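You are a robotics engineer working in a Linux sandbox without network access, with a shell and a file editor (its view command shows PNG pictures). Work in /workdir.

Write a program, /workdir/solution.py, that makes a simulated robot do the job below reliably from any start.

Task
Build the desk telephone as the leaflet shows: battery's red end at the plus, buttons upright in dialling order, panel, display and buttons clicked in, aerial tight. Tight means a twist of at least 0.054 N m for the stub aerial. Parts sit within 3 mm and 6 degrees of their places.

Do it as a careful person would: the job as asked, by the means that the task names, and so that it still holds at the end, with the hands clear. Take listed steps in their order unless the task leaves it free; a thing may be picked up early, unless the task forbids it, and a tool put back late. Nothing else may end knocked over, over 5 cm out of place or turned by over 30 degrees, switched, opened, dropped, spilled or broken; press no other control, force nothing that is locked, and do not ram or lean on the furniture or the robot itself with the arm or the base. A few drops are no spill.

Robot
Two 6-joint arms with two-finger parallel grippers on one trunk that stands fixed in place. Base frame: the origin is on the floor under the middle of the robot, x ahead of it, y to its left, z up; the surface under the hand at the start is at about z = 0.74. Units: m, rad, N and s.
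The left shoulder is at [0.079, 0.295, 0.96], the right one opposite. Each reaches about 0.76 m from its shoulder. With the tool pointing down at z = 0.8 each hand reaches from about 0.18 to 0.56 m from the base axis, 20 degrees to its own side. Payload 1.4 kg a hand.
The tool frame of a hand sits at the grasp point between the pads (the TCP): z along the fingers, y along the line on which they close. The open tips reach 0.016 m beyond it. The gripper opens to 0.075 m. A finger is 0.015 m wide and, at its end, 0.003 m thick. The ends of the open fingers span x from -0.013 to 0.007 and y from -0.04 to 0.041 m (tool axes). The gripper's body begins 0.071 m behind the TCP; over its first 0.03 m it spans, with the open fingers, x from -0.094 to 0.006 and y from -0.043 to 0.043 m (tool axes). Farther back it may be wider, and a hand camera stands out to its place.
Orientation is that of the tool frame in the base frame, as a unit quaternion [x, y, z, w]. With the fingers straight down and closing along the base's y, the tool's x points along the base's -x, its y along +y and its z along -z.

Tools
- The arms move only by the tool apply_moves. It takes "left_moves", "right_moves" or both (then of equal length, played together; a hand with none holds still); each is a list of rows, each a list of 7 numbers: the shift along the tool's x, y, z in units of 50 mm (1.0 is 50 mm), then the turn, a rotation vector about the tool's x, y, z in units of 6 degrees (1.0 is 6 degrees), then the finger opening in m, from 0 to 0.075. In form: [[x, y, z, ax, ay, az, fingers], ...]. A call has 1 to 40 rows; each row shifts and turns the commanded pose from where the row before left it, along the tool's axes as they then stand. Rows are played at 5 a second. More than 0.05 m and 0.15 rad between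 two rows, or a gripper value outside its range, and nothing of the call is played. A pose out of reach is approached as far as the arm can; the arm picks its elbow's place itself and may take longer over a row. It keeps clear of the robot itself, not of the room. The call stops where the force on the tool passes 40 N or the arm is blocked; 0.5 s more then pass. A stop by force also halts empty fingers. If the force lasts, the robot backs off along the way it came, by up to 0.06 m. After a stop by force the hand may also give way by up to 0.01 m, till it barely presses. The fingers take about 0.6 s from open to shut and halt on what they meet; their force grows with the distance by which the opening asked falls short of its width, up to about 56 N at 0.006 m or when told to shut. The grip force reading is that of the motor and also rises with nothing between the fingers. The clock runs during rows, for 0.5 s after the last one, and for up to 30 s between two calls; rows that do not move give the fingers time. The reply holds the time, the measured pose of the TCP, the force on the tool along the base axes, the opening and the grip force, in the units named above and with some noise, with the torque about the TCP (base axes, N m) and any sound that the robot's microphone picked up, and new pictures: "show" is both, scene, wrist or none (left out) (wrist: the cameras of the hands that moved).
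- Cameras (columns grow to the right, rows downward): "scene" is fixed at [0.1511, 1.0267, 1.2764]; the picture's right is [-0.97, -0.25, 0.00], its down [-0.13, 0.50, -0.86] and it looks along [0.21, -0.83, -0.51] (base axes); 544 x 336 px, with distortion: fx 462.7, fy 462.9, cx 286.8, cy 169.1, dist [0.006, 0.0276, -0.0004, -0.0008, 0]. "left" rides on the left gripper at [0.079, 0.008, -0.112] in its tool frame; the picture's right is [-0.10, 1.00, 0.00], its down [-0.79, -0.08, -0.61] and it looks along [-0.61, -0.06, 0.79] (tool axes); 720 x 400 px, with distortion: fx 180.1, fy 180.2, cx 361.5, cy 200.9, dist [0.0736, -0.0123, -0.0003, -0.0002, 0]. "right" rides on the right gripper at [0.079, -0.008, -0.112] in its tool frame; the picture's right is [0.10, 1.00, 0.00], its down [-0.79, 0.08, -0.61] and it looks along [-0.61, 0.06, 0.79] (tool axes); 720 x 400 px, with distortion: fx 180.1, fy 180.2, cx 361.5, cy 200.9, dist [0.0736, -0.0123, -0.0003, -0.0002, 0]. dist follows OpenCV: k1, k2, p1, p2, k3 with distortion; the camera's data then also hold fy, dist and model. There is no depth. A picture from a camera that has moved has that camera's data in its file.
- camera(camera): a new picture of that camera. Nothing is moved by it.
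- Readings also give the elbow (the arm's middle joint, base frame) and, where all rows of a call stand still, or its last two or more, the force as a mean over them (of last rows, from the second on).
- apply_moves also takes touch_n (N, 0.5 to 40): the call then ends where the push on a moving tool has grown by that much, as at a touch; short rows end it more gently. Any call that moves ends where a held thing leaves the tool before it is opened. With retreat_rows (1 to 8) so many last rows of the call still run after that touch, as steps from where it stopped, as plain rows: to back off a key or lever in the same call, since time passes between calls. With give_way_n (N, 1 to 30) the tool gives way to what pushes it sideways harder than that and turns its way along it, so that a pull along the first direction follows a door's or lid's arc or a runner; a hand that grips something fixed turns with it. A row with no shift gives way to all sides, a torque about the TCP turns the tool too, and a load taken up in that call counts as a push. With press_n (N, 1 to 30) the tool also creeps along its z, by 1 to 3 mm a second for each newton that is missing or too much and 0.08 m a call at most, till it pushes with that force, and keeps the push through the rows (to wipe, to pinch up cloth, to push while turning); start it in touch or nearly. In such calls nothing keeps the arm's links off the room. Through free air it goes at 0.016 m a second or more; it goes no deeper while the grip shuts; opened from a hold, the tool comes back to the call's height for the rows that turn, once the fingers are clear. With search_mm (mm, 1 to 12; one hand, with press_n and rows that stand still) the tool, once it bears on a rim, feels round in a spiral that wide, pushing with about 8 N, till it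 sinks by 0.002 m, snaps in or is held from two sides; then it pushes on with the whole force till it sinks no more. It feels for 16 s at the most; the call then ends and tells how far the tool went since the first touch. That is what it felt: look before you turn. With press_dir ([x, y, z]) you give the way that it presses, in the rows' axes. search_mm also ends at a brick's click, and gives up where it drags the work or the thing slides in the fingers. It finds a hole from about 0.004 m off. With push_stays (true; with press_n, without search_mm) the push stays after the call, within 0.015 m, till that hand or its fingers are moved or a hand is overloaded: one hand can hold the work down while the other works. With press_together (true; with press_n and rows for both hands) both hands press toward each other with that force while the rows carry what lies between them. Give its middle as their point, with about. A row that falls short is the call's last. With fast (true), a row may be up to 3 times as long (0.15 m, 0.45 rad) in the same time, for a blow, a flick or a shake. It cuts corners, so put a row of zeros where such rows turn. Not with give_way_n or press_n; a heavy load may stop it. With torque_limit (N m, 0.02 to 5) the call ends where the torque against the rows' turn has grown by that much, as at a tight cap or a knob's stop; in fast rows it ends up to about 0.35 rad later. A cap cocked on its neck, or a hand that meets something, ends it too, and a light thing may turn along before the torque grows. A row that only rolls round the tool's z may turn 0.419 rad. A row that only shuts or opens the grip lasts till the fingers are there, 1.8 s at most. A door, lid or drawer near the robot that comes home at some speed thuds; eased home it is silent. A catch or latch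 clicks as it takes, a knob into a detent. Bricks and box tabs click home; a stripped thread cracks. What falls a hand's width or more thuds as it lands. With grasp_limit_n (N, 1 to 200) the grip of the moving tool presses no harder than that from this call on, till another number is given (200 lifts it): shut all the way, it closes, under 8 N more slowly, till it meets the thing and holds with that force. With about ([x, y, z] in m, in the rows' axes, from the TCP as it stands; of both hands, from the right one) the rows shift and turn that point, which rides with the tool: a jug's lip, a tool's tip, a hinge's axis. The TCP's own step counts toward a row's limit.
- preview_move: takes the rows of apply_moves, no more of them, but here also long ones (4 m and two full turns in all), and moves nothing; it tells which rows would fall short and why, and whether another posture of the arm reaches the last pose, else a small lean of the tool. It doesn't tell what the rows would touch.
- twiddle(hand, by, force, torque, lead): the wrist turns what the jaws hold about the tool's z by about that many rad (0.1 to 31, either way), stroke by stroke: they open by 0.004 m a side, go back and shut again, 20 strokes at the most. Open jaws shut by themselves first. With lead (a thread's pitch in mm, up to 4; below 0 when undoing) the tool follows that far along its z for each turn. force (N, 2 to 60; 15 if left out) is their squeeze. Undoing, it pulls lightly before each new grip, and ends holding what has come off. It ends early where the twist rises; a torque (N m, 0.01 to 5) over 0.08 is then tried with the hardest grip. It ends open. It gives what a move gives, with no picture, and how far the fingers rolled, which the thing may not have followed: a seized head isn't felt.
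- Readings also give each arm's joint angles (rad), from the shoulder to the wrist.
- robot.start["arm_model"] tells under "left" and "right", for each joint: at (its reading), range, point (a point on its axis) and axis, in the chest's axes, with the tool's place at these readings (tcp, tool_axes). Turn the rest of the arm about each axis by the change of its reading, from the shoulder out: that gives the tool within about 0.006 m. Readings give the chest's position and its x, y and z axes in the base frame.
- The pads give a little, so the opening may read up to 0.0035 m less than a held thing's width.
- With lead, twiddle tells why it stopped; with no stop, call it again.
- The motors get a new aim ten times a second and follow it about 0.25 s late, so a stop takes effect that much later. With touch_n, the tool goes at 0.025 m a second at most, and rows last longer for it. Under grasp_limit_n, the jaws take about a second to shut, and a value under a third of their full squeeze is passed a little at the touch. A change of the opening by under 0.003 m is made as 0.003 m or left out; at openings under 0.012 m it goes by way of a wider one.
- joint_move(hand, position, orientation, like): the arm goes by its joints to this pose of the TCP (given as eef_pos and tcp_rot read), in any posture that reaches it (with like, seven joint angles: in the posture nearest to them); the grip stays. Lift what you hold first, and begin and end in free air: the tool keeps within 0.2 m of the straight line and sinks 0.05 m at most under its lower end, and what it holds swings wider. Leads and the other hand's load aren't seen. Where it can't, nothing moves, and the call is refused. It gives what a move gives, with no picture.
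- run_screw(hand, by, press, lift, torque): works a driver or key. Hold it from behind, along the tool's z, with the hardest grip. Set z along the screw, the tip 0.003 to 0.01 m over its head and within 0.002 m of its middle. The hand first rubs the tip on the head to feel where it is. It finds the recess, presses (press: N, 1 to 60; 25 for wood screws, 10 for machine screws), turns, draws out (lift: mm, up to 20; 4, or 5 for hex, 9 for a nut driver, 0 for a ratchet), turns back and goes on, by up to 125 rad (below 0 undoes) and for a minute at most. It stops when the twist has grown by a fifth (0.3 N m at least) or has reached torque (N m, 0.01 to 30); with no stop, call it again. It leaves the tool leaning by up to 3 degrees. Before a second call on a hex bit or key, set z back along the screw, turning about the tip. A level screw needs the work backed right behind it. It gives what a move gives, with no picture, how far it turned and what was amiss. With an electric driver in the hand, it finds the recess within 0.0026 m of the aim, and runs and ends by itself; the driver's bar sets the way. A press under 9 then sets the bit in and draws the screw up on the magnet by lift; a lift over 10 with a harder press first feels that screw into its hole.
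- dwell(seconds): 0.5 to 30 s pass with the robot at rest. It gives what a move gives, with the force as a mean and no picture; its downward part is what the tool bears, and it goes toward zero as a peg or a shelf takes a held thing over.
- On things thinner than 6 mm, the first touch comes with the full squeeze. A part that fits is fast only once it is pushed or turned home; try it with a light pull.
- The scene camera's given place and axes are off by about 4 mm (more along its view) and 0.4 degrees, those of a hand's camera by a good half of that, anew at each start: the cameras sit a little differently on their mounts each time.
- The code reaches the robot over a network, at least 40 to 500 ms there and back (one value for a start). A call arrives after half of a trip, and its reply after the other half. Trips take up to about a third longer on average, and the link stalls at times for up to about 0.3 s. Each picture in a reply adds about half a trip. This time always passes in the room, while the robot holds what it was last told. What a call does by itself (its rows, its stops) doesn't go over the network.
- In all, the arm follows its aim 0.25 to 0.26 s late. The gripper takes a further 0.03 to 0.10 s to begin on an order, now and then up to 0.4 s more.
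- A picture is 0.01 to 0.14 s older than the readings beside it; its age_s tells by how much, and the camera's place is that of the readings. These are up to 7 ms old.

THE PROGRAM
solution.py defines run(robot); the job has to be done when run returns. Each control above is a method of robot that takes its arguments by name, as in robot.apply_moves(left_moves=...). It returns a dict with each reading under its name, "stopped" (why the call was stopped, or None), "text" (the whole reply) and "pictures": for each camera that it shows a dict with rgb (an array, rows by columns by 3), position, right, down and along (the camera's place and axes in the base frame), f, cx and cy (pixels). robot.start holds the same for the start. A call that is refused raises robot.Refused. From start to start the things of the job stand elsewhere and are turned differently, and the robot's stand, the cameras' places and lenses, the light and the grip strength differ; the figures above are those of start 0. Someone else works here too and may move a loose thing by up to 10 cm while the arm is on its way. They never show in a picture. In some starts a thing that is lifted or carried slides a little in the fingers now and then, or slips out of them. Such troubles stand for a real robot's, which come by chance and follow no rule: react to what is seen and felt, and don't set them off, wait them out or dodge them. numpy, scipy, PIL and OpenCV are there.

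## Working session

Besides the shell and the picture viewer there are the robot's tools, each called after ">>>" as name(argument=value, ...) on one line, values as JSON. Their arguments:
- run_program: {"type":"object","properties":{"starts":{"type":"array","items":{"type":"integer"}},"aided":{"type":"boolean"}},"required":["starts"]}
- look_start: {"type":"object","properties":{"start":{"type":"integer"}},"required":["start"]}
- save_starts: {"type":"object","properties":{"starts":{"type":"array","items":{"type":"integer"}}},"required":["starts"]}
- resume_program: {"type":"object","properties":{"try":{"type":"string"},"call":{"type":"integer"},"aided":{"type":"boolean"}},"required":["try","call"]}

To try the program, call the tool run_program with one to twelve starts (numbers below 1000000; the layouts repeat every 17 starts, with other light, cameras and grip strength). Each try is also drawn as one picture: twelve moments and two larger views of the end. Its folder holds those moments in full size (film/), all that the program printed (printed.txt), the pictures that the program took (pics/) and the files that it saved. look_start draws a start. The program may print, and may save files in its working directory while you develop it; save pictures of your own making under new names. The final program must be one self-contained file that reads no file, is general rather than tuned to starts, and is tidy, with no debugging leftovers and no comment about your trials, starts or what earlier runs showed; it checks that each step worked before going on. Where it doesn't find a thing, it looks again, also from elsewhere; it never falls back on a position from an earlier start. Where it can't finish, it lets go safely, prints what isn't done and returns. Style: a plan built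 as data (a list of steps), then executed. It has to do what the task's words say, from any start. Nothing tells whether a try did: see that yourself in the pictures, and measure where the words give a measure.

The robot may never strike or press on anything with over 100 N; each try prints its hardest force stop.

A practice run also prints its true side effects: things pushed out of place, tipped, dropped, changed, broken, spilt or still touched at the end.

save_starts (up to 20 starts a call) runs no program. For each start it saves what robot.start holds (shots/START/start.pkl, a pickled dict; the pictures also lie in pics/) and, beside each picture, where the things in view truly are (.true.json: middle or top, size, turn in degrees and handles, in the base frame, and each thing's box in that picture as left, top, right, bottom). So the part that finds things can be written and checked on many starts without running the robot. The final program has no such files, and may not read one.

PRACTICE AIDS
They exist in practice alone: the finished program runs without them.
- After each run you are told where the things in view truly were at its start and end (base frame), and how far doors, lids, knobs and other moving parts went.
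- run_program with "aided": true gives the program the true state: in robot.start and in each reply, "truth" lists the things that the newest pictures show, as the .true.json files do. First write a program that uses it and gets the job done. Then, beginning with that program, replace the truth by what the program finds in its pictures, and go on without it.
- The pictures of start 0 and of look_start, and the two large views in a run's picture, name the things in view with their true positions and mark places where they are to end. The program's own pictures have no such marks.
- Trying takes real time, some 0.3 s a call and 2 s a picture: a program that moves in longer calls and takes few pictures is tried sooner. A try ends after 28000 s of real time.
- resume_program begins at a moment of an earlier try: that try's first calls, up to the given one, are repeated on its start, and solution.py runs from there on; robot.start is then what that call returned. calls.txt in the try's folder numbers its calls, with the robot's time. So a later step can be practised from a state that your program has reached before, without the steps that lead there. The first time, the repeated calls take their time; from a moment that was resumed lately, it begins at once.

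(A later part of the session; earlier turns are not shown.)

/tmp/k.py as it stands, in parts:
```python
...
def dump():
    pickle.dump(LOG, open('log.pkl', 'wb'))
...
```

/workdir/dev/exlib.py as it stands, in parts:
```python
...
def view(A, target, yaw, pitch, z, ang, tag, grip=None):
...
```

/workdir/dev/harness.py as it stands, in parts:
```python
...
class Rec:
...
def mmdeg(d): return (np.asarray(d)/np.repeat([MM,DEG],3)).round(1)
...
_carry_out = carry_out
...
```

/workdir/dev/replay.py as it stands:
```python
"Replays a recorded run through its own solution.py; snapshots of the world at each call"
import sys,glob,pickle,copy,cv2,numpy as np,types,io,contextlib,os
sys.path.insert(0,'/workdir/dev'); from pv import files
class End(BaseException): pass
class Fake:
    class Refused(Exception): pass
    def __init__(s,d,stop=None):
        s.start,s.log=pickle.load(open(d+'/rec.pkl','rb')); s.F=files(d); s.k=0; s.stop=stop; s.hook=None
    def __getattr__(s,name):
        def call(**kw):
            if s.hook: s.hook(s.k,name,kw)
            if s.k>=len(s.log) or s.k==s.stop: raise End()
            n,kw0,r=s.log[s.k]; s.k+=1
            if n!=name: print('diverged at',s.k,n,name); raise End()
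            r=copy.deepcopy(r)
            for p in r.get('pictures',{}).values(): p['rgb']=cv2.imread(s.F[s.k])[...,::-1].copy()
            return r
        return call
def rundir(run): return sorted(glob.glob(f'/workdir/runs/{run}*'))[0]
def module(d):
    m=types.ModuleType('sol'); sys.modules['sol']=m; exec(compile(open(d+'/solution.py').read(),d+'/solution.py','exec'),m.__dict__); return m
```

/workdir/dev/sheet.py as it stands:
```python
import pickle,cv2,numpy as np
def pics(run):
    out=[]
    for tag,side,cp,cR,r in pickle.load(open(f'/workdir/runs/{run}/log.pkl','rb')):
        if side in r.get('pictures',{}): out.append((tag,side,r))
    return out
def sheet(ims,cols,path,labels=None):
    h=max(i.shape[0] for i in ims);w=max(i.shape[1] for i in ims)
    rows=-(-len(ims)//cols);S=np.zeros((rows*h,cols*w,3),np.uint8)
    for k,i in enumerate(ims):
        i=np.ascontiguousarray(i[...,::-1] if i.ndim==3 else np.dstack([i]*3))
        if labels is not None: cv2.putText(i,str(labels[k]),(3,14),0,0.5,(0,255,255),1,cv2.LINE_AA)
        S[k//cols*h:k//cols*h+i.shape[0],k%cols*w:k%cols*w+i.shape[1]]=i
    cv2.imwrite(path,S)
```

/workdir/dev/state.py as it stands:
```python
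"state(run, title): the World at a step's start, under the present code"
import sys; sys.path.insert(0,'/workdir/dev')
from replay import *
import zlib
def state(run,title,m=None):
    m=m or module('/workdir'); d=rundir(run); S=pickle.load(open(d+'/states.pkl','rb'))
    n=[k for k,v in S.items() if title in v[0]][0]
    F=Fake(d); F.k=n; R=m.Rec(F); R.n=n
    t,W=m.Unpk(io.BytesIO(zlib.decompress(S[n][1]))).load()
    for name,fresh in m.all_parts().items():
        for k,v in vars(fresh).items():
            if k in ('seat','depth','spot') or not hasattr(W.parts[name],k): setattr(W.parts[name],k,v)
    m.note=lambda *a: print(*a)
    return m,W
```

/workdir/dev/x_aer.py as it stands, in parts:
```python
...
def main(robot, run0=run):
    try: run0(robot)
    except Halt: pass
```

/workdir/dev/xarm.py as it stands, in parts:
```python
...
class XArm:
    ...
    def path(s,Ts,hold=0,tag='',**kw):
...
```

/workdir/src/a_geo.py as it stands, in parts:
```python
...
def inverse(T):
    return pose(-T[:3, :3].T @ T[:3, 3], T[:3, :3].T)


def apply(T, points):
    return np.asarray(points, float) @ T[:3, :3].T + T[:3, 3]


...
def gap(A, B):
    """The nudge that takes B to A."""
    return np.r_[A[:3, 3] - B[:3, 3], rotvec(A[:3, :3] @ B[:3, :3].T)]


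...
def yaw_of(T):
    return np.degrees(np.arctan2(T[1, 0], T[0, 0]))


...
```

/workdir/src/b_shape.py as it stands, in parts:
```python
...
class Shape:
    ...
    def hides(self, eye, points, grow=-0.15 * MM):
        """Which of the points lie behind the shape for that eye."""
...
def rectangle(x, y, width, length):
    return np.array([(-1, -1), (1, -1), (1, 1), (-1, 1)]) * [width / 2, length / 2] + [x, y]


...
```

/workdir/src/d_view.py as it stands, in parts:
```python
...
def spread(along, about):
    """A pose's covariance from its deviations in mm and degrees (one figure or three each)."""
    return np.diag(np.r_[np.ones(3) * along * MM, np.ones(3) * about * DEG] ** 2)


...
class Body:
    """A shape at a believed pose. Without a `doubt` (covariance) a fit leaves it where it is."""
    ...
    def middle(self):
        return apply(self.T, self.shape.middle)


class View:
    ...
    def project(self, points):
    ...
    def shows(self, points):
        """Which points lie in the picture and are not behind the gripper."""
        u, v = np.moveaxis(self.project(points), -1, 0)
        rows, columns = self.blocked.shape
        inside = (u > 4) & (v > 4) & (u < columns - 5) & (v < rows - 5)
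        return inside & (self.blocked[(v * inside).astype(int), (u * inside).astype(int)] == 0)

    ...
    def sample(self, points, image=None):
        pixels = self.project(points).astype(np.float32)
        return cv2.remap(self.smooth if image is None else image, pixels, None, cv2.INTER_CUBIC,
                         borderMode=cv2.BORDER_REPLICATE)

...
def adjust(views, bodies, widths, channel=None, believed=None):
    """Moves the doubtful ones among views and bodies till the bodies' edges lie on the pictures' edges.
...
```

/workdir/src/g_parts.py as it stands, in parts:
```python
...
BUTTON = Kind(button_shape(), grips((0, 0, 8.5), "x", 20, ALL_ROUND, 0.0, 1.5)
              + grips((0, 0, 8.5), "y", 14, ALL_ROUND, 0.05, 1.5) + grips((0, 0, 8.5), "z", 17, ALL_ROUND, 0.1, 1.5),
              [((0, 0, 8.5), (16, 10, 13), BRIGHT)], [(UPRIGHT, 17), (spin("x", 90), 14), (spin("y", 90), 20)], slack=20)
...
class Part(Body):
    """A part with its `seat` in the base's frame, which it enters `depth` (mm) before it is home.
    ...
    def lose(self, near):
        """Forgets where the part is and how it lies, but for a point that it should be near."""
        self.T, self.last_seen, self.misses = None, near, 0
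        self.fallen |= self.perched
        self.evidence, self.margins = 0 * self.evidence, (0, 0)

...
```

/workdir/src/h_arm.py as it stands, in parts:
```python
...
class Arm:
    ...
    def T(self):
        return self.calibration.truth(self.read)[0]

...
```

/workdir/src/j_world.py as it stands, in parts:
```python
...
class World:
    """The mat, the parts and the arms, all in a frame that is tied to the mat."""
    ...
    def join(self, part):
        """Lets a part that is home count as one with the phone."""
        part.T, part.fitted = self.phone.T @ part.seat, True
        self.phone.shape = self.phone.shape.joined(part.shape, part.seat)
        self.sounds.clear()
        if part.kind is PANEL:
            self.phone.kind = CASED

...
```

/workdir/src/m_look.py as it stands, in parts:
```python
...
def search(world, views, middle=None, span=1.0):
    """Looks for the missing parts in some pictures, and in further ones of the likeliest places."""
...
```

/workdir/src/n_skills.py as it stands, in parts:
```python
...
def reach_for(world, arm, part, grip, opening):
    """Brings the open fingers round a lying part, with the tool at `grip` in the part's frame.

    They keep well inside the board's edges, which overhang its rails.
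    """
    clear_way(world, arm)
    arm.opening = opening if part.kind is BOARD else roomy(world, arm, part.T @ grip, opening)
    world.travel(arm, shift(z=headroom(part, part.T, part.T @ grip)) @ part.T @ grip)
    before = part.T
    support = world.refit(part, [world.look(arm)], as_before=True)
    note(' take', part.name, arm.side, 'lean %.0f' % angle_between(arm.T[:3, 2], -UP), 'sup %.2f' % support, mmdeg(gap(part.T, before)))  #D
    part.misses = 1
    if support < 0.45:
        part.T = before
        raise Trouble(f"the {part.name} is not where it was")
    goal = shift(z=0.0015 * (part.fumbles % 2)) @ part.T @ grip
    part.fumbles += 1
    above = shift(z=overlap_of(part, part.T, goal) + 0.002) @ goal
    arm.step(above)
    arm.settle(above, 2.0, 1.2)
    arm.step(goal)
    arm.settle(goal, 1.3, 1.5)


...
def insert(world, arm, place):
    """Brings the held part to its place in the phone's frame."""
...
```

```bash
cd /workdir; for r in 038_start130 039_start148 039_start142; do echo "== $r"; awk '/STEP fit button 8/{f=1} /STEP fit button 9/{f=0} f' runs/$r/notes.txt | grep -v "seen mat" | sed 's/  */ /g' | grep -v "press\|held 0" | cut -c1-150 | head -90; done
```

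```text
== 038_start130
#493 STEP fit button 8
#493 hop button 8 3.49 63 [72. 36.]
#495 take button 8 right lean 3 sup 0.76 [ 0.4 0. -0.1 0.5 -0.1 0.9]
#499 grip [ 0.4 0.6 0.3 0.3 0.1 -0.2] w 19.0 sup 0.60 [-1.3 -0.2 -0.1 0.1 0.2 -0.1] sz 0.45
#504 put z -0.5 3.15 tilt 90
#508 lies 0.81 [-0.5 1.2 -0.4 -2.1 -1.6 -0. ]
#508 hop button 8 2.17 58 [72. 36.]
#510 take button 8 right lean 37 sup 0.76 [ 0.2 -0.3 0.2 0.9 0.5 -0.9]
#514 grip [-0. -0.1 0.6 0.1 -0.1 -0.2] w 19.0 sup 0.70 [-0.2 -0. -0.2 0. 0.1 -0. ] sz 0.44
#519 put z -0.3 7.17 tilt 10
#524 lies 0.57 [ 0.4 -3.4 0.1 1.3 -0. 0.1]
#526 study button 8 [18. 8.] 2 seen
#528 study button 8 [23. 2.] 2 seen
#530 study button # [245. 0.] 2 seen
#530 hop button 8 0.01 None [34. 10.]
#532 take button 8 right lean 2 sup 0.76 [ 0.4 1.4 0.1 1.2 -0. 1.7]
#538 grip [ 0.1 0.1 0.1 -0.1 -0.2 0.2] w 19.0 sup 0.40 [ 0.3 -0.1 0. 0. 0.1 -0. ] sz 0.42
#541 sight off [ 1.3 1.7 24.3 -0. -0.7 -0.1] push 0.23
#543 sight off [-1.7 -1.5 11.7 -0.7 0. -0.2] push 1.59
#545 settled in 2 [-0.1 -0. -0.8 -0.3 -0.2 -0.2]
#546 kin [ 0.6 0.4 3. -0.2 -0.3 -0.2] 
#552 sight off [ 1. 0.1 -1.7 0.1 0.1 -0.5] push 8.66
#561 done button 8 0.84 [-0.1 0.9 1.5 0.1 -2. -0.4] 1.8 []
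#587 TROUBLE fit button 8 the button 8 does not click in
#589 hop button 8 0.11 None [59. 26.]
#591 take button 8 left lean 2 sup 0.89 [ 0.2 -0.9 0. 0.1 0.3 -0.2]
#595 grip [ 0.4 -0.1 -0.5 0.1 -0. 0.2] w 12.9 sup 0.65 [ 0.4 0.3 0.1 -0.1 0. 0.1] sz 0.31
#598 sight off [ 0.1 2.3 24. 0.2 -0.1 0.2] push 0.18
#600 sight off [ 1.1 -0.2 14.1 -0.2 -0.2 0. ] push 1.23
#601 settled in 1 [-0.4 0.2 -0. -0.2 -0.2 -0.1]
#602 kin [-0.3 0.6 2.3 -0.1 -0.1 -0.1] 
#607 done button 8 0.97 [ 0.3 0.7 1. -0.5 0.8 -0.4] 1.3 ['snap']
== 039_start148
#686 STEP fit button 8
#686 hop button 8 2.59 58 [84. 50.]
#689 take button 8 right lean 30 sup 0.89 [ 0.2 0.1 0. -0. -0.1 -1.4]
#696 grip [-0.8 0.1 1.3 0.2 -0.1 -0.1] w 18.9 sup 0.93 [ 0.1 -0.1 0.2 0. -0. -0. ] sz 0.43
#701 put z -0.3 1.86 tilt 19
#705 lies 0.82 [-4.3 3.2 0.1 -1.1 -1. -0.3]
#707 study button 8 [18. 11.] 4 seen
#709 study button 8 [26. 7.] 4 seen
#709 study button 0 [289. 0.] 4 no view
#711 study button * [212. 0.] 4 seen
#713 study button 9 [48. 6.] 3 seen
#715 study button 9 [48. 6.] 3 seen
#715 hop button 8 0.37 None [31. 5.]
#718 take button 8 left lean 1 sup 0.89 [ 1.4 -1. -0. -1.2 0.9 0.5]
#722 grip [ 0.2 0.1 -1.5 -0. 0. 0.1] w 12.9 sup 0.68 [ 0.3 0. 0. 0. 0. -0. ] sz 0.34
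#725 sight off [-2.8 -1.6 24.8 -0.3 0.1 -1. ] push 0.89
#727 sight off [-1.5 -0.7 13. 0.1 0.3 -0. ] push -0.07
#729 settled in 2 [-0.2 0.7 0.4 -0. 0.2 0.1]
#730 kin [-0.2 -0.4 2.2 -0.3 0.2 0. ] 
#735 sight off [ 0.2 -0.3 0.4 -0.2 0.2 0.2] push 8.07
#746 done button 8 0.93 [ 0.2 -0.1 0.7 1.9 -0.9 0.6] 0.9 []
#779 TROUBLE fit button 8 the button 8 does not click in
#783 study button 8 [38. 7.] 2 seen
#783 TROUBLE fit button 8 no hand can get at the button 8
#785 TROUBLE fit button 8 no hand can get at the button 8
#785 hop button 8 2.91 130 [50. 19.]
#788 take button 8 right lean 42 sup 0.83 [ 1.1 -1.4 -0. -0.1 -0.1 -3.2]
#796 grip [-0. -0.4 1. 0.7 0.5 -0. ] w 12.9 sup 0.46 [-0.5 0.1 0.3 -0. 0.2 0. ] sz 0.35
#801 put z 0.8 5.33 tilt 1
#806 lies 0.87 [ 1.1 3. -0.1 -1.1 0.8 2.3]
#806 hop button 8 0.18 None [18. 16.]
#809 take button 8 left lean 1 sup 0.91 [-0.6 -0.1 0. -0.8 0.9 -1.5]
#815 grip [ 0.2 -1. 0.6 -0. -0. -0.2] w 12.9 sup 0.70 [-0.1 0. -0. -0. -0.1 0. ] sz 0.31
#819 sight off [-3.7 -2.3 24.3 -0.3 0.3 -0.8] push 0.78
#821 sight off [ 0.5 -0.1 12.5 0. 0.1 0.1] push 0.5
#823 settled in 2 [0.3 0.4 0.4 0.1 0.2 0.3]
#824 kin [0.4 0.9 1.8 0.1 0.2 0.3] 
#830 done button 8 0.93 [-0.1 -0.2 0.7 1.9 0.1 0.1] 0.9 ['snap']
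== 039_start142
#452 STEP fit button 8
#452 study button 8 [106. 0.] 1 no view
#452 hop button 8 4.99 195 [106. 0.]
#454 take button 8 right lean 33 sup 0.80 [-0.4 -0.8 0.1 -0. -0.3 -1.2]
#457 TROUBLE fit button 8 the right hand came down on something
#462 check button 8 0.66 [ 0.33 0.26 -0.57]
#462 study button 8 [106. 0.] 1 no view
#462 TROUBLE fit button 8 no hand can get at the button 8
#464 study button 8 [106. 0.] 1 no view
#464 TROUBLE fit button 8 no hand can get at the button 8
#464 study button 8 [106. 0.] 1 no view
#464 TROUBLE fit button 8 no hand can get at the button 8
#464 study button 8 [106. 0.] 1 no view
#464 TROUBLE fit button 8 no hand can get at the button 8
#464 study button 8 [106. 0.] 1 no view
#464 TROUBLE fit button 8 no hand can get at the button 8
#464 study button 8 [106. 0.] 1 no view
#464 hop button 8 5.09 195 [106. 0.]
#466 take button 8 right lean 31 sup 0.77 [ 0.1 -0.2 0.1 0.4 0.4 -0.9]
#470 grip [ 0.2 0.7 0.9 0.2 -0.3 0.1] w 15.9 sup 0.68 [ 0.4 0.2 -0.2 -0. 0.1 0. ] sz 0.46
#475 put z 0.8 1.83 tilt 90
#478 lies 0.82 [ 2.3 -0.6 0.1 0.1 -0.1 -0.5]
#480 study button 8 [106. 0.] 1 seen
#480 hop button 8 2.36 15 [118. 12.]
#482 take button 8 right lean 40 sup 0.69 [ 0. -1.7 0.1 -0.1 0. 0.2]
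#488 grip [ 0.8 0.4 -0. 0. -0.3 0.3] w 18.7 sup 0.60 [-0.8 -0. 0.3 0. 0. -0.1] sz 0.45
#493 put z 0.6 4.06 tilt 20
#497 lies 0.85 [ 2.3 -3.2 0. -0.1 -0.1 -0.5]
#499 study button 8 [14. 9.] 1 seen
#499 hop button 8 0.00 None [26. 21.]
#502 take button 8 left lean 0 sup 0.92 [ 0.3 -0.7 -0. -2.1 -0.7 1.3]
#506 grip [ 0.2 -0.3 -0.1 0.3 0.1 -0.1] w 19.0 sup 0.75 [ 0.2 0.1 0. -0. -0. 0. ] sz 0.41
#509 sight off [-1.2 0.4 23.8 -0.5 0.3 0.5] push 1.19
#511 sight off [ 0.3 -0.3 11.6 -0.1 0.5 0.5] push 1.05
#514 settled in 3 [-0.7 -0.2 0. -0.2 0.3 0.5]
#515 kin [ 0.4 -0.1 2.5 -0.1 0.3 0.5] 
#523 done button 8 0.97 [ 0. 0.3 0.7 -2. 1. -0.4] 1.0 ['snap']
```

```bash
cd /workdir; cat src/ka_read.py | cut -c1-200; cat dev/pv.py
```

```text
# ---------------------------------------------------------------- reading the buttons

# The signs on the buttons' tops in cells of half a millimetre; each of them is underlined.
SIGNS = {"1 2 3 4 5 6": """
.....++.... ...++++.... ....+++.... .......++.. ..+++++++.. .....++....
...+###.... ..######+.. ..+######.. .....+###+. .+#######+. ...+####+..
.+#####.... .###+++##+. .##+...##+. .....####+. .+#+....... ..+##++##+.
.#+.+##.... .##+...###. .++....+##. ....+####+. .+#+....... .+#+....+..
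....+##.... .......+##. .......+##. ...+#+###+. .+#+....... .##........
....+##.... .......##+. .......##.. ...##++##+. .+#++++.... .##..++....
....+##.... ......+##.. ....++##... ..##+..##+. .+#######.. .##+####+..
....+##.... .....+##... ....####... .+#+...##+. .+#+...+#+. .###+++##+.
....+##.... ....###.... .......##+. .##+..+##+. ........##. .##+...+##.
....+##.... ...##+..... ........##. +###++####+ ........##. .##.....##.
....+##.... ..##+...... ........##. ########### ........##. .##.....##.
....+##.... .###+...... .##....+##. .....+###+. .##....+##. .+#+...+##.
.+++###+++. .####++###. .+##+.+##+. ......+##+. .+##+++##.. ..##+.+##+.
.+########+ +#########. ...#####... .......##.. ...+###+... ...+####+..
""", "7 8 9 * 0 #": """
.+++++++++. ....+++.... ....+++.... ........... ....+++.... ...........
+#########. ..#######.. ..######+.. ........... ..+#####+.. ....#...+#.
.+++++####. .+##...##+. .###+++##+. ........... ..##+.+##.. ....#...++.
......+##+. .##+...+##. .##+...+##. ........... .+#+...+#+. ...++...#+.
......+##.. .##+...+##. .##....+##. ....+#+.... .##.....##. .++##+++##+
......##+.. ..##...##.. .##....+##. ....+#+.... .##.....##. .+###++##+.
.....+##... ...##+##... .##+...###. ....+#+.... .##.....##. ...#...++..
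.....##+... ..+#####+.. .+##+++###. +#++###++#+ .##.....##. ...#...++..
....+##.... .+##...##+. ..+####+##. +#########+ .##.....##. ..+#...#+..
....##+.... .##.....##. ....++..##. ..++###++.. .##.....##. +#########.
...+##..... .##.....##. .......+#+. ...#####... .##.....##. .+#+..##+..
...+##..... .##+...+##. .+#+...##+. ..+##+##+.. .+#+...+#+. ..#...++...
...##+..... .+##+.+##+. .+##+++##.. .+##+.+##+. ..##+++##.. .+#...#+...
...##+..... ...#####... ...####+... ..+#...#+.. ...+###+... .++...#....
""", "call": """
............+++............
........+++#####+++........
....+++#############+++....
...+###################+...
..+#####################+..
..+#####################+..
.+#######+++++++++#######+.
.+#####++.........++#####+.
.#####+.............+#####.
+#####+.............+#####+
+####+...............+####+
.++##+...............+##++.
...++.................++...
...........................
"""}
FLIPS = [shift(*BUTTON.shape.middle) @ turn @ shift(*-BUTTON.shape.middle)
         for turn in (np.eye(4), spin("z", 180), spin("x", 180), spin("y", 180))]
CERTAIN = 12.0


@functools.lru_cache(maxsize=None)
def inks():
    """For each key, how much darker than the rest its top is, in 28 by 41 cells."""
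    tops = {}
    for keys, drawing in SIGNS.items():
        for key, rows in zip(keys.split(), zip(*map(str.split, drawing.strip().splitlines()))):
            top, half = np.zeros((28, 41), np.float32), len(rows[0]) // 2
            top[5:19, 20 - half:21 + half] = [[".+#".index(cell) / 2 for cell in row] for row in rows]
            top[23:25, 13:28] = [[1], [1 if key == "call" else 0.35]]
            tops[key] = top * (-1 if key == "call" else 1)
    return np.dstack([tops[key] for key in KEYS])


def legible(view, part, T):
    """The evidence for each key's sign, against a blank, on the top of a button at T (None if that doesn't show)."""
    rows, columns = np.mgrid[3:26, 5:36]
    points = apply(T, np.dstack([(columns - 20) / 2, (13.5 - rows) / 2, 17 + 0 * rows]) * MM)
    probes = points[::11, ::15].reshape(-1, 3)
    if (unit(view.T[:3, 3] - probes[4]) @ T[:3, 2] < 0.3 or not view.shows(probes).all()
            or view.hidden(probes, [part]).any()):
        return None
    pixels = view.project(probes)
    scale = np.c_[(pixels[5] - pixels[3]) / 30, (pixels[7] - pixels[1]) / 22]
    if np.linalg.svd(scale)[1][1] < 0.25:
        return None
    offsets = grid(*[range(-7, 8)] * 2)[:, ::-1] @ scale.T
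    blur = np.exp(-0.5 * (offsets ** 2).sum(1) / 0.95 ** 2).reshape(15, 15)
    tops = cv2.filter2D(inks(), -1, blur / blur.sum())
    light = view.sample(points).mean(2).ravel()
    light /= np.percentile(light, 80) + 1
    rows, columns = rows.ravel(), columns.ravel()
    shading = np.linalg.qr(np.c_[rows * 0 + 1, rows, columns, np.exp((3 - rows) / 1.5), np.exp((rows - 25) / 1.0)])[0]
    models = -np.hstack([tops[rows + down, columns + right] for down in range(-2, 3) for right in range(-2, 3)])
    light, models = (values - shading @ (shading.T @ values) for values in (light, models))
    overlaps, sizes = light @ models, (models ** 2).sum(0)
    depth = np.clip(overlaps / sizes, 0.45, 1.1)
    misfits = (light @ light - 2 * depth * overlaps + depth ** 2 * sizes).reshape(25, -1).min(0)
    grain = len(light) * 0.025 ** 2
    return len(light) * abs(np.linalg.det(scale)) / 12 * np.log((light @ light + grain) / (misfits + grain))


def read_button(view, part):
    """Adds what a picture shows to a button's evidence for each key and each of the four ways round."""
    if np.linalg.norm(view.T[:3, 3] - part.middle) > 0.25 or not view.shows(part.middle[None])[0]:
        return
    own = copy.copy(view)
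    own.blockers = [body for body in view.blockers if body is not part]
    seen = Body(part.shape, part.T, spread(1.5, 1))
    if adjust([own], [seen], (1.5, 1, 1))[0][0] < 0.35:
        return
    green = view.tints(view.sample(apply(seen.T, BUTTON.paint[0][0])[None], view.tones))[..., GREEN].mean()
    part.evidence[list(KEYS).index("call")] += CERTAIN * np.clip(4 * green - 1, -1, 1)
    for end in (0, 2):
        votes = [legible(own, part, seen.T @ flip) for flip in FLIPS[end:end + 2]]
        if votes[0] is not None and votes[1] is not None:
            floor = max(np.max(votes), 0) - CERTAIN
            part.evidence[:, end:end + 2] += np.maximum(np.transpose(votes), floor) - max(floor, 0)


def name_buttons(world):
    """Gives the loose buttons the names and the ways round that suit the evidence best.

    Each gets `margins`: by how much it is sure which end is its top, and which button it is and which way it faces.
    """
    loose = [part for part in world.parts.values() if part.kind is BUTTON and not part.fitted]
    places = [(part.name, part.seat) for part in loose]
    keys = [list(KEYS).index(name.split()[1]) for name, _ in places]
    scores = np.array([part.evidence.max(1)[keys] for part in loose]).reshape(len(loose), len(loose))

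    def best(table):
        pairs = linear_sum_assignment(table, maximize=True)
        return pairs[1], table[pairs].sum()

    choice, total = best(scores)
    for k, (part, j) in enumerate(zip(loose, choice)):
        part.name, part.seat = places[j]
        world.parts[part.name] = part
        way = part.evidence[keys[j]].argmax()
        part.evidence = part.evidence[:, np.arange(4) ^ way]
        part.T = part.T if part.T is None else part.T @ FLIPS[way]
        others = scores.copy()
        others[k, j] -= 1000
        own = part.evidence[keys[j]]
        part.margins = own[0] - own[2:].max(), min(own[0] - own[1:].max(), total - best(others)[1])
"pv.py run cols zoom x0,y0,w,h n n n ... : crops of a run's pictures by call number (turned upright); dN = overlay"
import sys,glob,cv2,numpy as np,pickle
sys.path.insert(0,'/workdir/dev'); from sheet import sheet
def files(d):
    fs=[f for f in sorted(glob.glob(f'{d}/pics/*.png'),key=lambda f:int(f.split('/')[-1].split('_')[0])) if not f.split('/')[-1].startswith('000_')]
    ns=[k for k,c in enumerate(pickle.load(open(d+'/rec.pkl','rb'))[1],1) for _ in c[2]['pictures']]
    return dict(zip(ns,fs[len(fs)-len(ns):]))
if __name__=='__main__':
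    run,cols,z=sys.argv[1],int(sys.argv[2]),float(sys.argv[3]); x,y,w,h=map(int,sys.argv[4].split(',')); ims=[]
    d=glob.glob(f'/workdir/runs/{run}*')[0]; F=files(d)
    for n in sys.argv[5:]:
        if n[0]=='d':
            im=cv2.imread(glob.glob(f'{d}/dbg_{int(n[1:]):04d}.jpg')[0])[...,::-1]; im=cv2.resize(im[2*y:2*(y+h),2*x:2*(x+w)],None,fx=z/2,fy=z/2,interpolation=cv2.INTER_AREA if z<2 else cv2.INTER_CUBIC)
        else:
            im=cv2.imread(F[int(n)])[...,::-1]
            if 'scene' not in F[int(n)]: im=im[::-1,::-1]
            im=cv2.resize(im[y:y+h,x:x+w],None,fx=z,fy=z,interpolation=cv2.INTER_CUBIC)
        ims.append((255*(im/255.)**.75).astype(np.uint8))
    sheet(ims,cols,'/tmp/a.png',sys.argv[5:])
```

```bash
cd /workdir; export OMP_NUM_THREADS=1 OPENBLAS_NUM_THREADS=1; cat > dev/t_eight.py <<'E'
"t_eight.py run key stop: replays the step of a button and shows each reading of it"
import sys; sys.path.insert(0,'/workdir/dev')
from state import *
from sheet import sheet
run,key,stop=sys.argv[1],sys.argv[2],int(sys.argv[3])
m,W=state(run,'fit button '+key,module(rundir(run))); m.note=lambda *a:None
W.robot.r.stop=stop
target=W.parts['button '+key]; ims=[];labs=[]; rb=m.read_button; saved=[]
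def hook(view,part):
    e=part.evidence.copy(); rb(view,part)
    if part is target:
        d=part.evidence-e; k=list(m.KEYS).index(key)
        own=copy.copy(view); own.blockers=[b for b in view.blockers if b is not part]
        seen=m.Body(part.shape,part.T,m.spread(1.5,1)); s=m.adjust([own],[seen],(1.5,1,1))[0][0]
        rows,cols=np.mgrid[-8:36:.25,-8:49:.25]
        P=m.apply(seen.T,np.dstack([(cols-20)/2,(13.5-rows)/2,17+0*rows])*m.MM)
        im=np.clip(view.sample(P),0,255).astype(np.uint8).copy(); cv2.rectangle(im,(32,30),(32+160,30+112),(255,0,0),1)
        print(W.robot.n,'sup %.2f'%s,d[k].round(1),'total',part.evidence[k].round(1),'yaw %.0f up %.2f'%(m.yaw_of(part.T),part.T[2,2]),m.mmdeg(m.gap(seen.T,part.T)))
        ims.append(im); labs.append('%d %s'%(W.robot.n,d[k][:2].round(0)))
m.read_button=hook
try: m._carry_out(W,[s for s in m.PLAN if s.title=='fit button '+key][0])
except End: pass
sheet(ims,6,'/tmp/%s.png'%run,labs)
E
python dev/t_eight.py 038_start130 8 607 & python dev/t_eight.py 039_start148 8 830 > /tmp/o2; wait; echo; cat /tmp/o2
```

```text
524 sup 0.54 [12.   9.7  0.   0. ] total [60.  51.7 42.  42. ] yaw 160 up 1.00 [ 0.9 -1.7 -0.6  0.7  0.   0. ]
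526 sup 0.57 [ 5.4 12.   0.   0. ] total [65.4 63.7 42.  42. ] yaw 160 up 1.00 [-0.6 -0.2  1.5 -1.6  0.2 -0.1]
528 sup 0.40 [ 0. 12.  0.  0.] total [65.4 75.7 42.  42. ] yaw 160 up 1.00 [-0.1 -0.1 -0.4 -0.7 -0.7 -0.5]
530 sup 0.64 [0. 0. 0. 0.] total [75.7 65.4 42.  42. ] yaw -20 up 1.00 [-0.5  0.1  0.2  0.6 -0.3 -0.3]
532 sup 0.77 [ 0. 12.  0.  0.] total [75.7 77.4 42.  42. ] yaw -20 up 1.00 [ 0.3  0.7  1.2  0.7 -0.3  0.3]
538 sup 0.42 [0. 0. 0. 0.] total [75.7 77.4 42.  42. ] yaw -18 up 1.00 [ 0.5 -0.5 -0.1 -0.3  0.1  0.1]
561 sup 0.81 [ 0. 12.  0.  0.] total [75.7 89.4 42.  42. ] yaw -120 up 1.00 [-0.4  0.9  1.2 -0.1 -0.1  0. ]
564 sup 0.95 [ 0. 12.  0.  0.] total [ 75.7 101.4  42.   42. ] yaw -120 up 1.00 [ 1.2  0.4 -0.2 -0.   0.3  0.3]
574 sup 0.95 [0. 0. 0. 0.] total [ 75.7 101.4  42.   42. ] yaw -120 up 1.00 [ 1.4  0.6 -0.3 -0.1  0.3 -0.1]
Trouble on the way to fit button 8: the button 8 does not click in.
591 sup 0.89 [12.  0.  0.  0.] total [113.4  75.7  42.   42. ] yaw 60 up 1.00 [ 0.2 -0.9  0.1  0.1  0.1 -0. ]
607 sup 0.96 [12.  0.  0.  0.] total [125.4  75.7  42.   42. ] yaw -120 up 1.00 [ 0.4  0.6  0.9 -0.2  0.2 -0.1]

705 sup 0.65 [12.   7.2  0.   0. ] total [84.  73.2 66.  66. ] yaw 60 up 1.00 [-0.6  1.3 -0.9  0.1  0.1  0.1]
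707 sup 0.71 [ 8.5 12.   0.   0. ] total [92.5 85.2 66.  66. ] yaw 59 up 1.00 [ 0.2 -0.3 -1.2  0.6  1.3  0.1]
709 sup 0.51 [ 0. 12.  0.  0.] total [92.5 97.2 66.  66. ] yaw 59 up 1.00 [ 1.7  0.5 -4.  -1.4  0.5  0.2]
711 sup 0.73 [0. 0. 0. 0.] total [97.2 92.5 66.  66. ] yaw -121 up 1.00 [ 0.8 -1.  -0.3  0.8  0.8  0.2]
715 sup 0.61 [0. 0. 0. 0.] total [97.2 92.5 66.  66. ] yaw -121 up 1.00 [ 0.7  0.4  0.1 -0.4 -0.3  0.3]
718 sup 0.86 [ 0. 12.  0.  0.] total [ 97.2 104.5  66.   66. ] yaw -121 up 1.00 [ 1.5 -0.6  0.1 -0.3  0.5  0.1]
722 sup 0.66 [0. 0. 0. 0.] total [ 97.2 104.5  66.   66. ] yaw -120 up 1.00 [-0.  -0.6 -0.1 -0.7  0.4 -0. ]
746 sup 0.91 [0. 0. 0. 0.] total [ 97.2 104.5  66.   66. ] yaw 90 up 1.00 [-0.2 -1.6  0.4  0.6 -0.2  0.3]
748 sup 0.82 [0. 0. 0. 0.] total [ 97.2 104.5  66.   66. ] yaw 90 up 1.00 [ 0.9  0.9  0.2 -0.5  0.3 -0.2]
762 sup 0.83 [0. 0. 0. 0.] total [ 97.2 104.5  66.   66. ] yaw 90 up 1.00 [ 1.2  1.5 -0.3 -0.5  0.3 -0.2]
Trouble on the way to fit button 8: the button 8 does not click in.
783 sup 0.75 [12.  0.  0.  0.] total [116.5  97.2  66.   66. ] yaw -90 up 1.00 [ 0.5  0.3  0.3 -0.1  0.1 -0.4]
Trouble on the way to fit button 8: no hand can get at the button 8.
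Trouble on the way to fit button 8: no hand can get at the button 8.
788 sup 0.78 [12.   4.6  0.   0. ] total [128.5 101.8  66.   66. ] yaw -90 up 1.00 [ 0.8 -0.3 -0.6  0.1  0.3 -0.4]
806 sup 0.82 [12.   2.4  0.   0. ] total [140.5 124.9 122.5 122.5] yaw -140 up 1.00 [ 0.2  1.7  0.6 -1.2  0.6  0.7]
809 sup 0.89 [12.  0.  0.  0.] total [152.5 124.9 122.5 122.5] yaw -138 up 1.00 [-0.3  0.   0.1 -0.6  0.3 -0.5]
815 sup 0.71 [0. 0. 0. 0.] total [152.5 124.9 122.5 122.5] yaw -139 up 1.00 [ 0.1 -0.9  0.1 -0.5  0.6 -0. ]
830 sup 0.91 [12.  0.  0.  0.] total [164.5 124.9 122.5 122.5] yaw 90 up 1.00 [-0.2 -0.9  0.9  0.6 -0.  -0. ]
```

```bash
cd /workdir; python -c "
import cv2,numpy as np
a,b=cv2.imread('/tmp/038_start130.png'),cv2.imread('/tmp/039_start148.png'); cv2.imwrite('/tmp/a.png',np.vstack([a,b]))"
```

```text
(no output)
```

View /tmp/a.png

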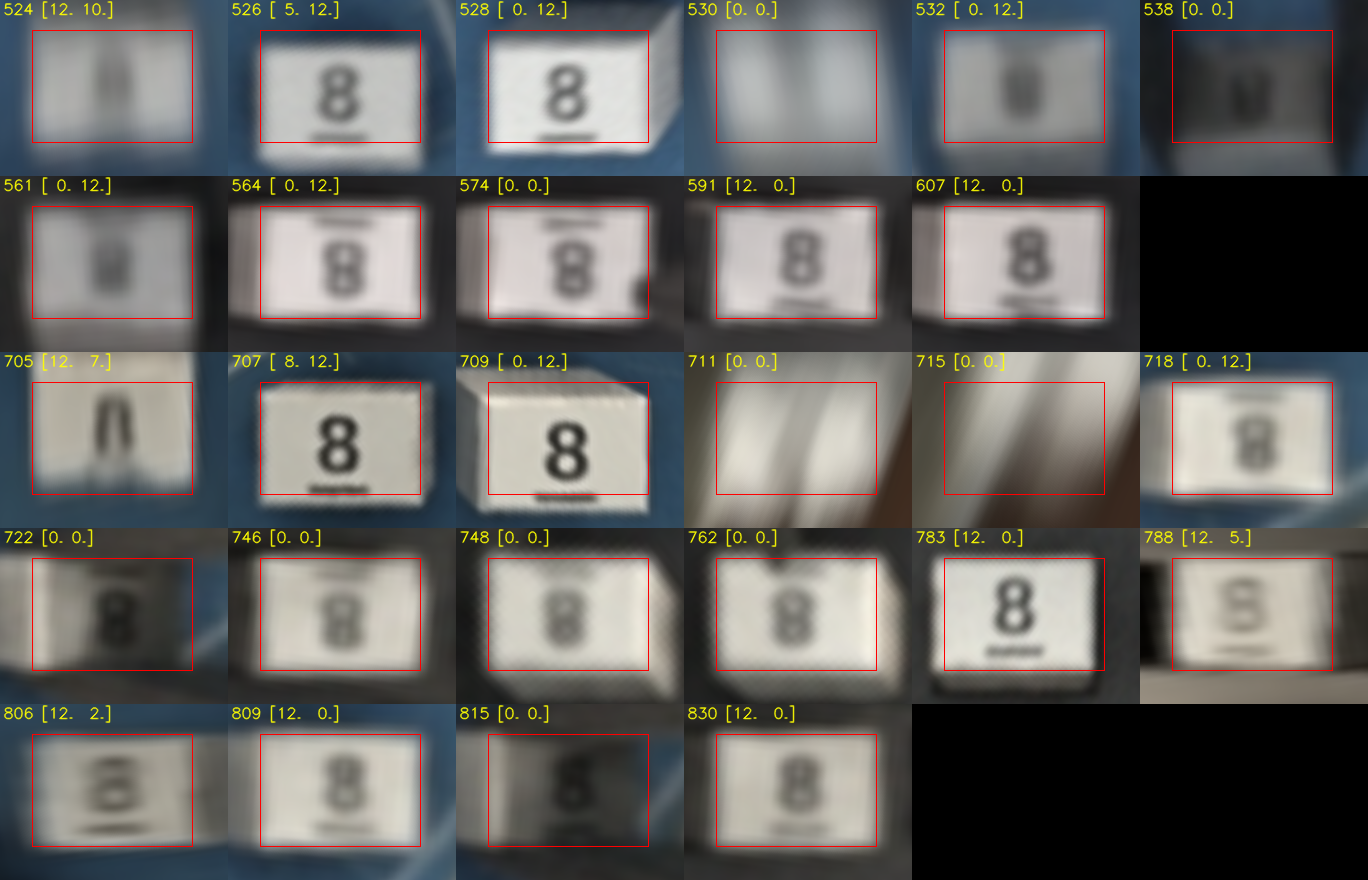

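```bash
cd /workdir; export OMP_NUM_THREADS=1 OPENBLAS_NUM_THREADS=1; python - <<'E'
import glob,re,collections,numpy as np
F=collections.defaultdict(list); via=collections.Counter()
for d in sorted(glob.glob('runs/03[4589]_*')):
    step=None; last=0; done=False; peak=0
    for l in open(d+'/notes.txt'):
        if 'STEP' in l: step=l.split('STEP ')[1].strip(); last=0; done=False; peak=0
        m=re.search(r'(press|sway) .*?\[[-\d.]+, [-\d.]+, ([-\d.]+)\]',l)
        if m and 'snap' not in l: last=float(m.group(2)); peak=max(peak,last)
        if ' done ' in l and 'snap' not in l: done=True
        if 'heard: snap' in l:
            k='button' if 'button' in step else step
            F[k].append((round(peak),done,d[5:],step[-4:]))
for k,v in F.items():
    print(k,len(v),np.percentile([a[0] for a in v],[10,50,90,97,100]),'after letting go:',[a for a in v if a[1]], 'high',[a for a in v if a[0]>15 and k=='button'])
E
cat dev/t_read.py | head -60
```

```text
fit the panel 23 [15.2  24.   25.8  29.38 34.  ] after letting go: [(34, True, '034_start115', 'anel'), (24, True, '034_start118', 'anel'), (24, True, '034_start120', 'anel'), (27, True, '035_start122', 'anel'), (25, True, '035_start126', 'anel'), (25, True, '035_start127', 'anel'), (25, True, '035_start129', 'anel'), (24, True, '038_start130', 'anel'), (25, True, '038_start132', 'anel'), (25, True, '038_start133', 'anel'), (23, True, '038_start135', 'anel'), (25, True, '039_start136', 'anel'), (24, True, '039_start137', 'anel'), (24, True, '039_start140', 'anel'), (26, True, '039_start142', 'anel'), (25, True, '039_start148', 'anel'), (24, True, '039_start165', 'anel')] high []
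fit the display 24 [14.3  17.   21.5  24.31 25.  ] after letting go: [(25, True, '034_start118', 'play'), (24, True, '035_start126', 'play'), (23, True, '035_start128', 'play')] high []
button 296 [ 2.  5. 11. 24. 35.] after letting go: [(24, True, '034_start115', 'on 7'), (24, True, '034_start117', 'call'), (28, True, '034_start120', 'on 3'), (23, True, '034_start120', 'on 5'), (25, True, '034_start120', 'on 9'), (23, True, '035_start124', 'on 8'), (24, True, '035_start127', 'on 0'), (23, True, '035_start128', 'on 1'), (24, True, '035_start129', 'on 7'), (35, True, '038_start130', 'on 8'), (26, True, '038_start134', 'call'), (26, True, '039_start136', 'on *'), (24, True, '039_start137', 'on 2'), (24, True, '039_start137', 'on 5'), (23, True, '039_start137', 'on 9'), (25, True, '039_start137', 'on *'), (24, True, '039_start148', 'on 1'), (24, True, '039_start148', 'on 3'), (25, True, '039_start148', 'on 4'), (24, True, '039_start148', 'on 7'), (33, True, '039_start148', 'on 8'), (24, True, '039_start165', 'on 4')] high [(24, True, '034_start115', 'on 7'), (24, True, '034_start117', 'call'), (28, True, '034_start120', 'on 3'), (23, True, '034_start120', 'on 5'), (25, True, '034_start120', 'on 9'), (19, False, '035_start122', 'on 2'), (18, False, '035_start122', 'on 3'), (21, False, '035_start122', 'on 9'), (23, True, '035_start124', 'on 8'), (24, True, '035_start127', 'on 0'), (23, True, '035_start128', 'on 1'), (24, True, '035_start129', 'on 7'), (35, True, '038_start130', 'on 8'), (26, True, '038_start134', 'call'), (26, True, '039_start136', 'on *'), (24, True, '039_start137', 'on 2'), (24, True, '039_start137', 'on 5'), (23, True, '039_start137', 'on 9'), (25, True, '039_start137', 'on *'), (23, False, '039_start142', 'on 5'), (24, True, '039_start148', 'on 1'), (24,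 True, '039_start148', 'on 3'), (25, True, '039_start148', 'on 4'), (24, True, '039_start148', 'on 7'), (33, True, '039_start148', 'on 8'), (24, True, '039_start165', 'on 4')]
import sys,gc; sys.path.insert(0,'/workdir/dev')
from data import *
QUIET[0]=True; N=int(sys.argv[1])
for s in map(int,sys.argv[2:]):
    W,vs,truth=cached(s); B=[p for p in W.lying() if p.kind is BUTTON]; t0=time.time()
    for v in vs[:N]:
        for p in B: read_button(v,p)
    name_buttons(W); o=[]
        if p.kind is not BUTTON: continue
        t=truth.get(n); ok=''
        if t: 
            T=tpose(p.shape,t)
            ok='' if np.linalg.norm(t['centre']-p.middle)<.006 else '!ID'
            if not ok: ok='!END' if T[:3,2]@p.T[:3,2]<0 else '!ROT' if T[:3,0]@p.T[:3,0]<0 else ''
        elif abs(p.T[2,2])>.5 and abs(wrap(yaw_of(p.T)+90))>20 or abs(p.T[2,2])<.5 and p.T[2,1]<0: ok='?'
        o.append('%s%s%d/%d%s'%(n[7],'^' if p.T[2,2]>.5 else '_',*p.margins,ok))
    print(s,'%.0fs'%(time.time()-t0),*o,flush=True)
    del W,vs,B; gc.collect()
```

```bash
cd /workdir; show(){ awk "/STEP fit button $2/{f=1;print;next} /STEP/{f=0} f" runs/$1/notes.txt | grep -v "seen mat" | sed 's/  */ /g' | tail -n $3 | cut -c1-110; }; show 039_start137 2 26; show 039_start137 9 26; show 039_start148 1 26; show 039_start148 4 26
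```

```text
#347 held 0.59 -> 0.73 [-0.6 -0.1 -2.1 0. 0.5 -0. ] 0.32
#347 sight off [-1.9 -2. 19.1 -0.6 0.3 0.1] push 1.55
#351 settled in 4 [ 0.1 0.2 0.1 -0.1 -0.1 0. ]
#352 kin [-0.5 -0.4 4.6 -0.1 0.1 0. ] 
#353 press 1.5 [2.52, 3.7, 7.49] [445. 100.9 800.7] 
#354 sway [ 3.31 1.81 -0. ] [-6.25, -6.64, 4.67] [ 0.3 -0.8 4. ] 
#355 press 1.5 [-6.77, -6.74, 5.64] [446.3 100.7 800.2] 
#356 press 3.0 [-5.33, -5.92, 7.38] [445.8 100.8 799.9] 
#357 sway [-3. 0.02 0. ] [2.14, 3.15, 9.46] [-1.9 0.8 3.6] 
#358 sway [ 3. -0.02 0. ] [-6.4, -5.82, 5.19] [ 0.4 -1.1 3.3] 
#359 press 1.5 [-6.7, -5.72, 6.28] [446.1 100.3 799.5] 
#360 sway [-0.02 -3. 0. ] [0.9, 3.57, 10.01] [ 0.2 -1.3 3.1] 
#361 sway [0.02 3. 0. ] [-5.8, -6.62, 5.48] [-1.6 0.8 3.4] 
#362 press 1.5 [-4.55, -5.76, 6.53] [444.3 102.1 799.7] 
#363 sway [-3.98 3.02 0. ] [2.72, 3.25, 6.97] [-3. 1.7 0.3] 
#365 held 0.47 -> 0.64 [-1. -0. -0.1 -0. -3.1 -0. ] 0.15
#365 sight off [-1. -0.4 0.8 -0.2 -0.3 0.1] push 7.27
#366 press 4.0 [1.28, 2.34, 11.42] [443.7 101.9 795.7] 
#367 press 8.0 [0.89, 1.67, 14.43] [443.3 101.8 795.1] 
#368 press 11.2 [-5.16, -6.04, 15.71] [442.9 102. 794.3] 
#369 press 14.0 [-2.13, -1.63, 19.2] [443.1 101.7 793.9] 
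#370 press 15.6 [-1.82, -0.8, 21.53] [443. 101.9 793.4] 
#371 press 17.1 [-2.05, -0.73, 22.03] [443. 102. 793.3] 
#372 press 18.6 [-2.54, -1.56, 24.19] [442.8 101.7 792.6] 
#377 done button 2 0.87 [ 1.6 0.3 0. 1.4 -3.1 1. ] 1.3 []
#385 press 4.0 [3.95, -1.15, 7.47] [450.4 101.5 805.2] heard: snap
#651 STEP fit button 9
#651 hop button 9 1.45 None [120. 111.]
#654 take button 9 right lean 28 sup 0.67 [ 0.2 0.9 0.1 2. -0.3 2. ]
#658 grip [ 0.6 0.8 0.5 -0. -0.2 0.2] w 12.8 sup 0.49 [ 0.1 -0.1 -0.1 0. -0.1 -0. ] sz 0.30
#661 held 0.37 -> 0.53 [-0.5 -0.1 -1. 0. 0.1 -0.1] 0.20
#661 sight off [-1.7 3.6 24.8 0.8 0.2 1.1] push -0.33
#663 held 0.41 -> 0.50 [-0.4 0. -0.7 0. -0.1 -0. ] 0.08
#663 sight off [-2.4 -3.1 7.7 -0.9 0.6 0.1] push 0.16
#669 settled in 6 [ 1.2 1.7 3.3 0.2 -0.1 -0.3]
#670 kin [ 0.2 -0.2 1.2 -0.2 0. -0.3] 
#671 press 1.5 [-3.98, -6.54, 1.94] [411.9 156.2 796.4] 
#672 press 3.5 [-2.34, -2.22, 4.54] [412.2 155.9 795.9] 
#673 press 5.0 [-2.78, -2.86, 5.84] [411.9 156.1 795.6] 
#674 press 6.5 [-2.27, -0.76, 9.06] [412.3 156. 795. ] 
#675 held 0.59 -> 0.61 [ 0.2 -0.1 -0.1 0. 0.7 -0. ] 0.00
#675 sight off [ 0.8 0.1 1.8 -0.2 -0.5 -0.3] push 8.31
#676 press 4.0 [-1.79, 1.93, 13.9] [412.3 155.7 794.4] 
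#677 press 7.4 [-3.14, 1.27, 17.03] [412.5 155.6 793.5] 
#678 press 9.7 [-3.2, 0.67, 19.01] [412.5 155.4 793.1] 
#679 press 11.4 [-7.38, -5.62, 18.5] [412.4 155. 792.4] 
#680 press 13.2 [-5.94, -2.86, 19.63] [412.5 155. 792.2] 
#681 press 14.7 [-5.68, -0.8, 23.31] [412.6 154.8 791.9] 
#686 done button 9 0.86 [ 1.5 0. 0.5 -0.1 -1.9 0.1] 1.4 []
#693 press 4.0 [0.22, 0.03, 8.2] [419.2 155.9 804.3] heard: snap
#294 STEP fit button 1
#294 hop button 1 0.98 None [48. 46.]
#297 take button 1 right lean 20 sup 0.82 [ 0.1 -0.1 0.1 -0.4 -0.8 0. ]
#302 grip [-0.1 -0.8 -0.2 -0.1 0.1 -0.2] w 12.9 sup 0.72 [-2.2 0. 0.3 -0. 0.1 -0. ] sz 0.42
#305 held 0.68 -> 0.91 [ 0.8 -0.1 -0. 0. 2.9 -0. ] 0.16
#305 sight off [ 2.1 -1.1 24.7 -0.2 -0.4 -0.9] push -0.15
#307 held 0.69 -> 0.87 [ 0.7 -0. -0. -0. 2.7 0. ] 0.11
#307 sight off [-2.2 -3.8 11.4 -0.8 0.4 -0.3] push 0.16
#313 settled in 6 [-0.5 -1.1 0.4 0.1 0.1 0.2]
#314 kin [ 0.9 0.2 4.1 0.5 -0.1 0.2] 
#315 press 2.2 [0.93, 0.91, 1.23] [470.6 56.2 797.4] 
#316 press 4.4 [-5.55, -4.12, 0.41] [471.4 56. 796.7] 
#317 press 7.0 [-5.03, -3.92, 2.47] [471.5 55.6 796. ] 
#318 press 8.8 [3.09, 2.16, 8.4] [471.1 56.1 795.4] 
#319 held 0.50 -> 0.79 [ 0.9 -0. 0.1 0. 2.9 -0. ] 0.25
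#319 sight off [ 0. 2.2 0.7 0.6 -0.3 0.4] push 8.14
#320 press 4.0 [-5.26, -4.51, 8.51] [470.7 56.3 794.7] 
#321 press 8.0 [-1.51, -2.34, 14.33] [470. 56.6 793.6] 
#322 press 11.2 [-3.06, -3.93, 16.53] [469.5 56.9 793. ] 
#323 press 13.7 [-0.18, -1.67, 21.62] [469.4 56.9 792.1] 
#324 press 15.2 [-4.03, -5.15, 21.33] [469.1 57.2 791.7] 
#325 press 16.7 [-4.88, -5.19, 21.9] [469.4 56.7 791.8] 
#326 press 18.2 [-4.72, -5.67, 24.2] [469.2 56.9 791.3] 
#331 done button 1 0.93 [-0. 0.1 0.3 -3.5 0.3 0.8] 1.0 []
#339 press 4.0 [-0.49, -0.93, 8.09] [469.5 64. 804.5] heard: snap
#442 STEP fit button 4
#442 hop button 4 1.35 None [72. 68.]
#445 take button 4 right lean 31 sup 0.80 [-0.4 -0.8 0.1 1.2 0.3 0.3]
#449 grip [ 0.4 -0.5 0.6 -0.4 -0.2 -0.1] w 12.9 sup 0.83 [-1.3 0. 0.6 -0. 0.2 -0. ] sz 0.33
#452 held 0.61 -> 0.64 [ 0.3 -0. -0.1 -0. 1.2 0. ] 0.01
#452 sight off [-0.6 -2.6 22.9 -0.5 0.2 -0.9] push 0.03
#454 held 0.84 -> 0.90 [ 0.3 0. -0.1 -0. 1.3 0. ] 0.02
#454 sight off [ 1.8 -0.8 14.7 -0.1 -0.6 -0.2] push 1.49
#460 settled in 6 [-0.8 0.1 -2.5 0. -0.2 0.1]
#461 kin [-0. 0.8 4.5 0.2 -0.4 0.1] 
#462 press 2.3 [-0.33, 0.05, 2.41] [497.6 54. 796.4] 
#463 press 4.1 [3.89, 1.21, 7.01] [497. 55.2 795.7] 
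#464 held 0.57 -> 0.61 [ 0.3 -0.1 -0. 0. 1.2 -0. ] 0.01
#464 sight off [-0.4 2.9 3. 1. -0.3 0.3] push 7.07
#465 press 4.0 [2.74, -0.17, 9.8] [496.6 55.3 795.2] 
#466 press 8.0 [-3.32, -3.97, 10.89] [496.5 55. 794.2] 
#467 press 12.0 [0.43, -3.09, 16.97] [496.4 55.1 793.5] 
#468 press 14.3 [0.25, -4.11, 19.87] [496.1 55.1 792.7] 
#469 press 15.8 [-0.57, -4.95, 21.41] [496.1 55. 792.3] 
#470 press 17.3 [-5.83, -8.07, 21.28] [496.3 54.9 791.9] 
#471 press 18.8 [-4.17, -7.87, 22.48] [496.2 54.9 791.7] 
#472 press 20.3 [-1.71, -6.69, 25.24] [496. 55. 791.3] 
#477 done button 4 0.90 [ 0.4 2. -0. -1.4 -0.5 -0.8] 2.3 []
#485 press 4.0 [-0.57, -0.71, 6.95] [498. 62.6 804.6] heard: snap
```

```bash
cd /workdir; export OMP_NUM_THREADS=1 OPENBLAS_NUM_THREADS=1; cat > dev/r_collect.py <<'E'
"r_collect.py run...: replays runs and keeps every reading of a button with its final name"
import sys; sys.path.insert(0,'/workdir/dev')
from replay import *
for run in sys.argv[1:]:
    d=rundir(run); m=module(d); F=Fake(d); R=m.Rec(F); m.note=lambda *a:None; m.carry_out=m._carry_out
    ev={}; out=[]; rb,nb,join,lose=m.read_button,m.name_buttons,m.World.join,m.Part.lose
    def pic(view):
        p=view.source[1]
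        return p
    def read(view,part):
        if np.linalg.norm(view.T[:3,3]-part.middle)<.25 and view.shows(part.middle[None])[0]:
            u,v=view.project(part.middle).astype(int); x0,y0=max(u-90,0),max(v-90,0); s=np.s_[y0:v+90,x0:u+90]
            near=[(b.shape if b.shape is not m.BUTTON.shape else None,b.T) for b in view.blockers if b is not part and b.shape.hides(m.apply(m.inverse(b.T),view.T[:3,3]),m.apply(m.inverse(b.T)@part.T,part.shape.hull),.005).any()]
            near=[(None if sh is None else (sh.solids,sh.middle,sh.radius),T) for sh,T in near]
            ev.setdefault(part,[]).append(dict(run=run,n=R.n,rgb=view.rgb[s].copy(),blocked=view.blocked[s].copy(),focal=view.focal,centre=view.centre-[x0,y0],lens=view.lens,V=view.T,tone=view.mat_tone,T=part.T,near=near))
        rb(view,part)
    def name(world):
        before={p:p.T for p in ev}; nb(world)
        for p,T in before.items():
            if T is not None and p.T is not None and not p.fitted:
                f=m.inverse(T)@p.T
                for e in ev[p]: e['T']=e['T']@f
    def joined(world,part):
        for e in ev.pop(part,[]): e['key']=part.name.split()[1]; out.append(e)
        join(world,part)
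    def lost(part,near): ev.pop(part,None); lose(part,near)
    m.read_button,m.name_buttons,m.World.join,m.Part.lose=read,name,joined,lost
    try:
        with contextlib.redirect_stdout(io.StringIO()): m.main(R)
    except End: pass
    pickle.dump(out,open('/tmp/reads_%s.pkl'%run,'wb')); print(run,len(out),R.n,len(F.log),flush=True)
E
(python dev/r_collect.py 038_start130 039_start142 039_start137 038_start135 > /tmp/o1 2>&1 & python dev/r_collect.py 039_start148 039_start136 038_start133 038_start134 > /tmp/o2 2>&1; wait; cat /tmp/o1 /tmp/o2)
```

```text
Still running in the background as job /tmp/bash_jobs.1000/33ea31cc0f06 (pid 13033).
```

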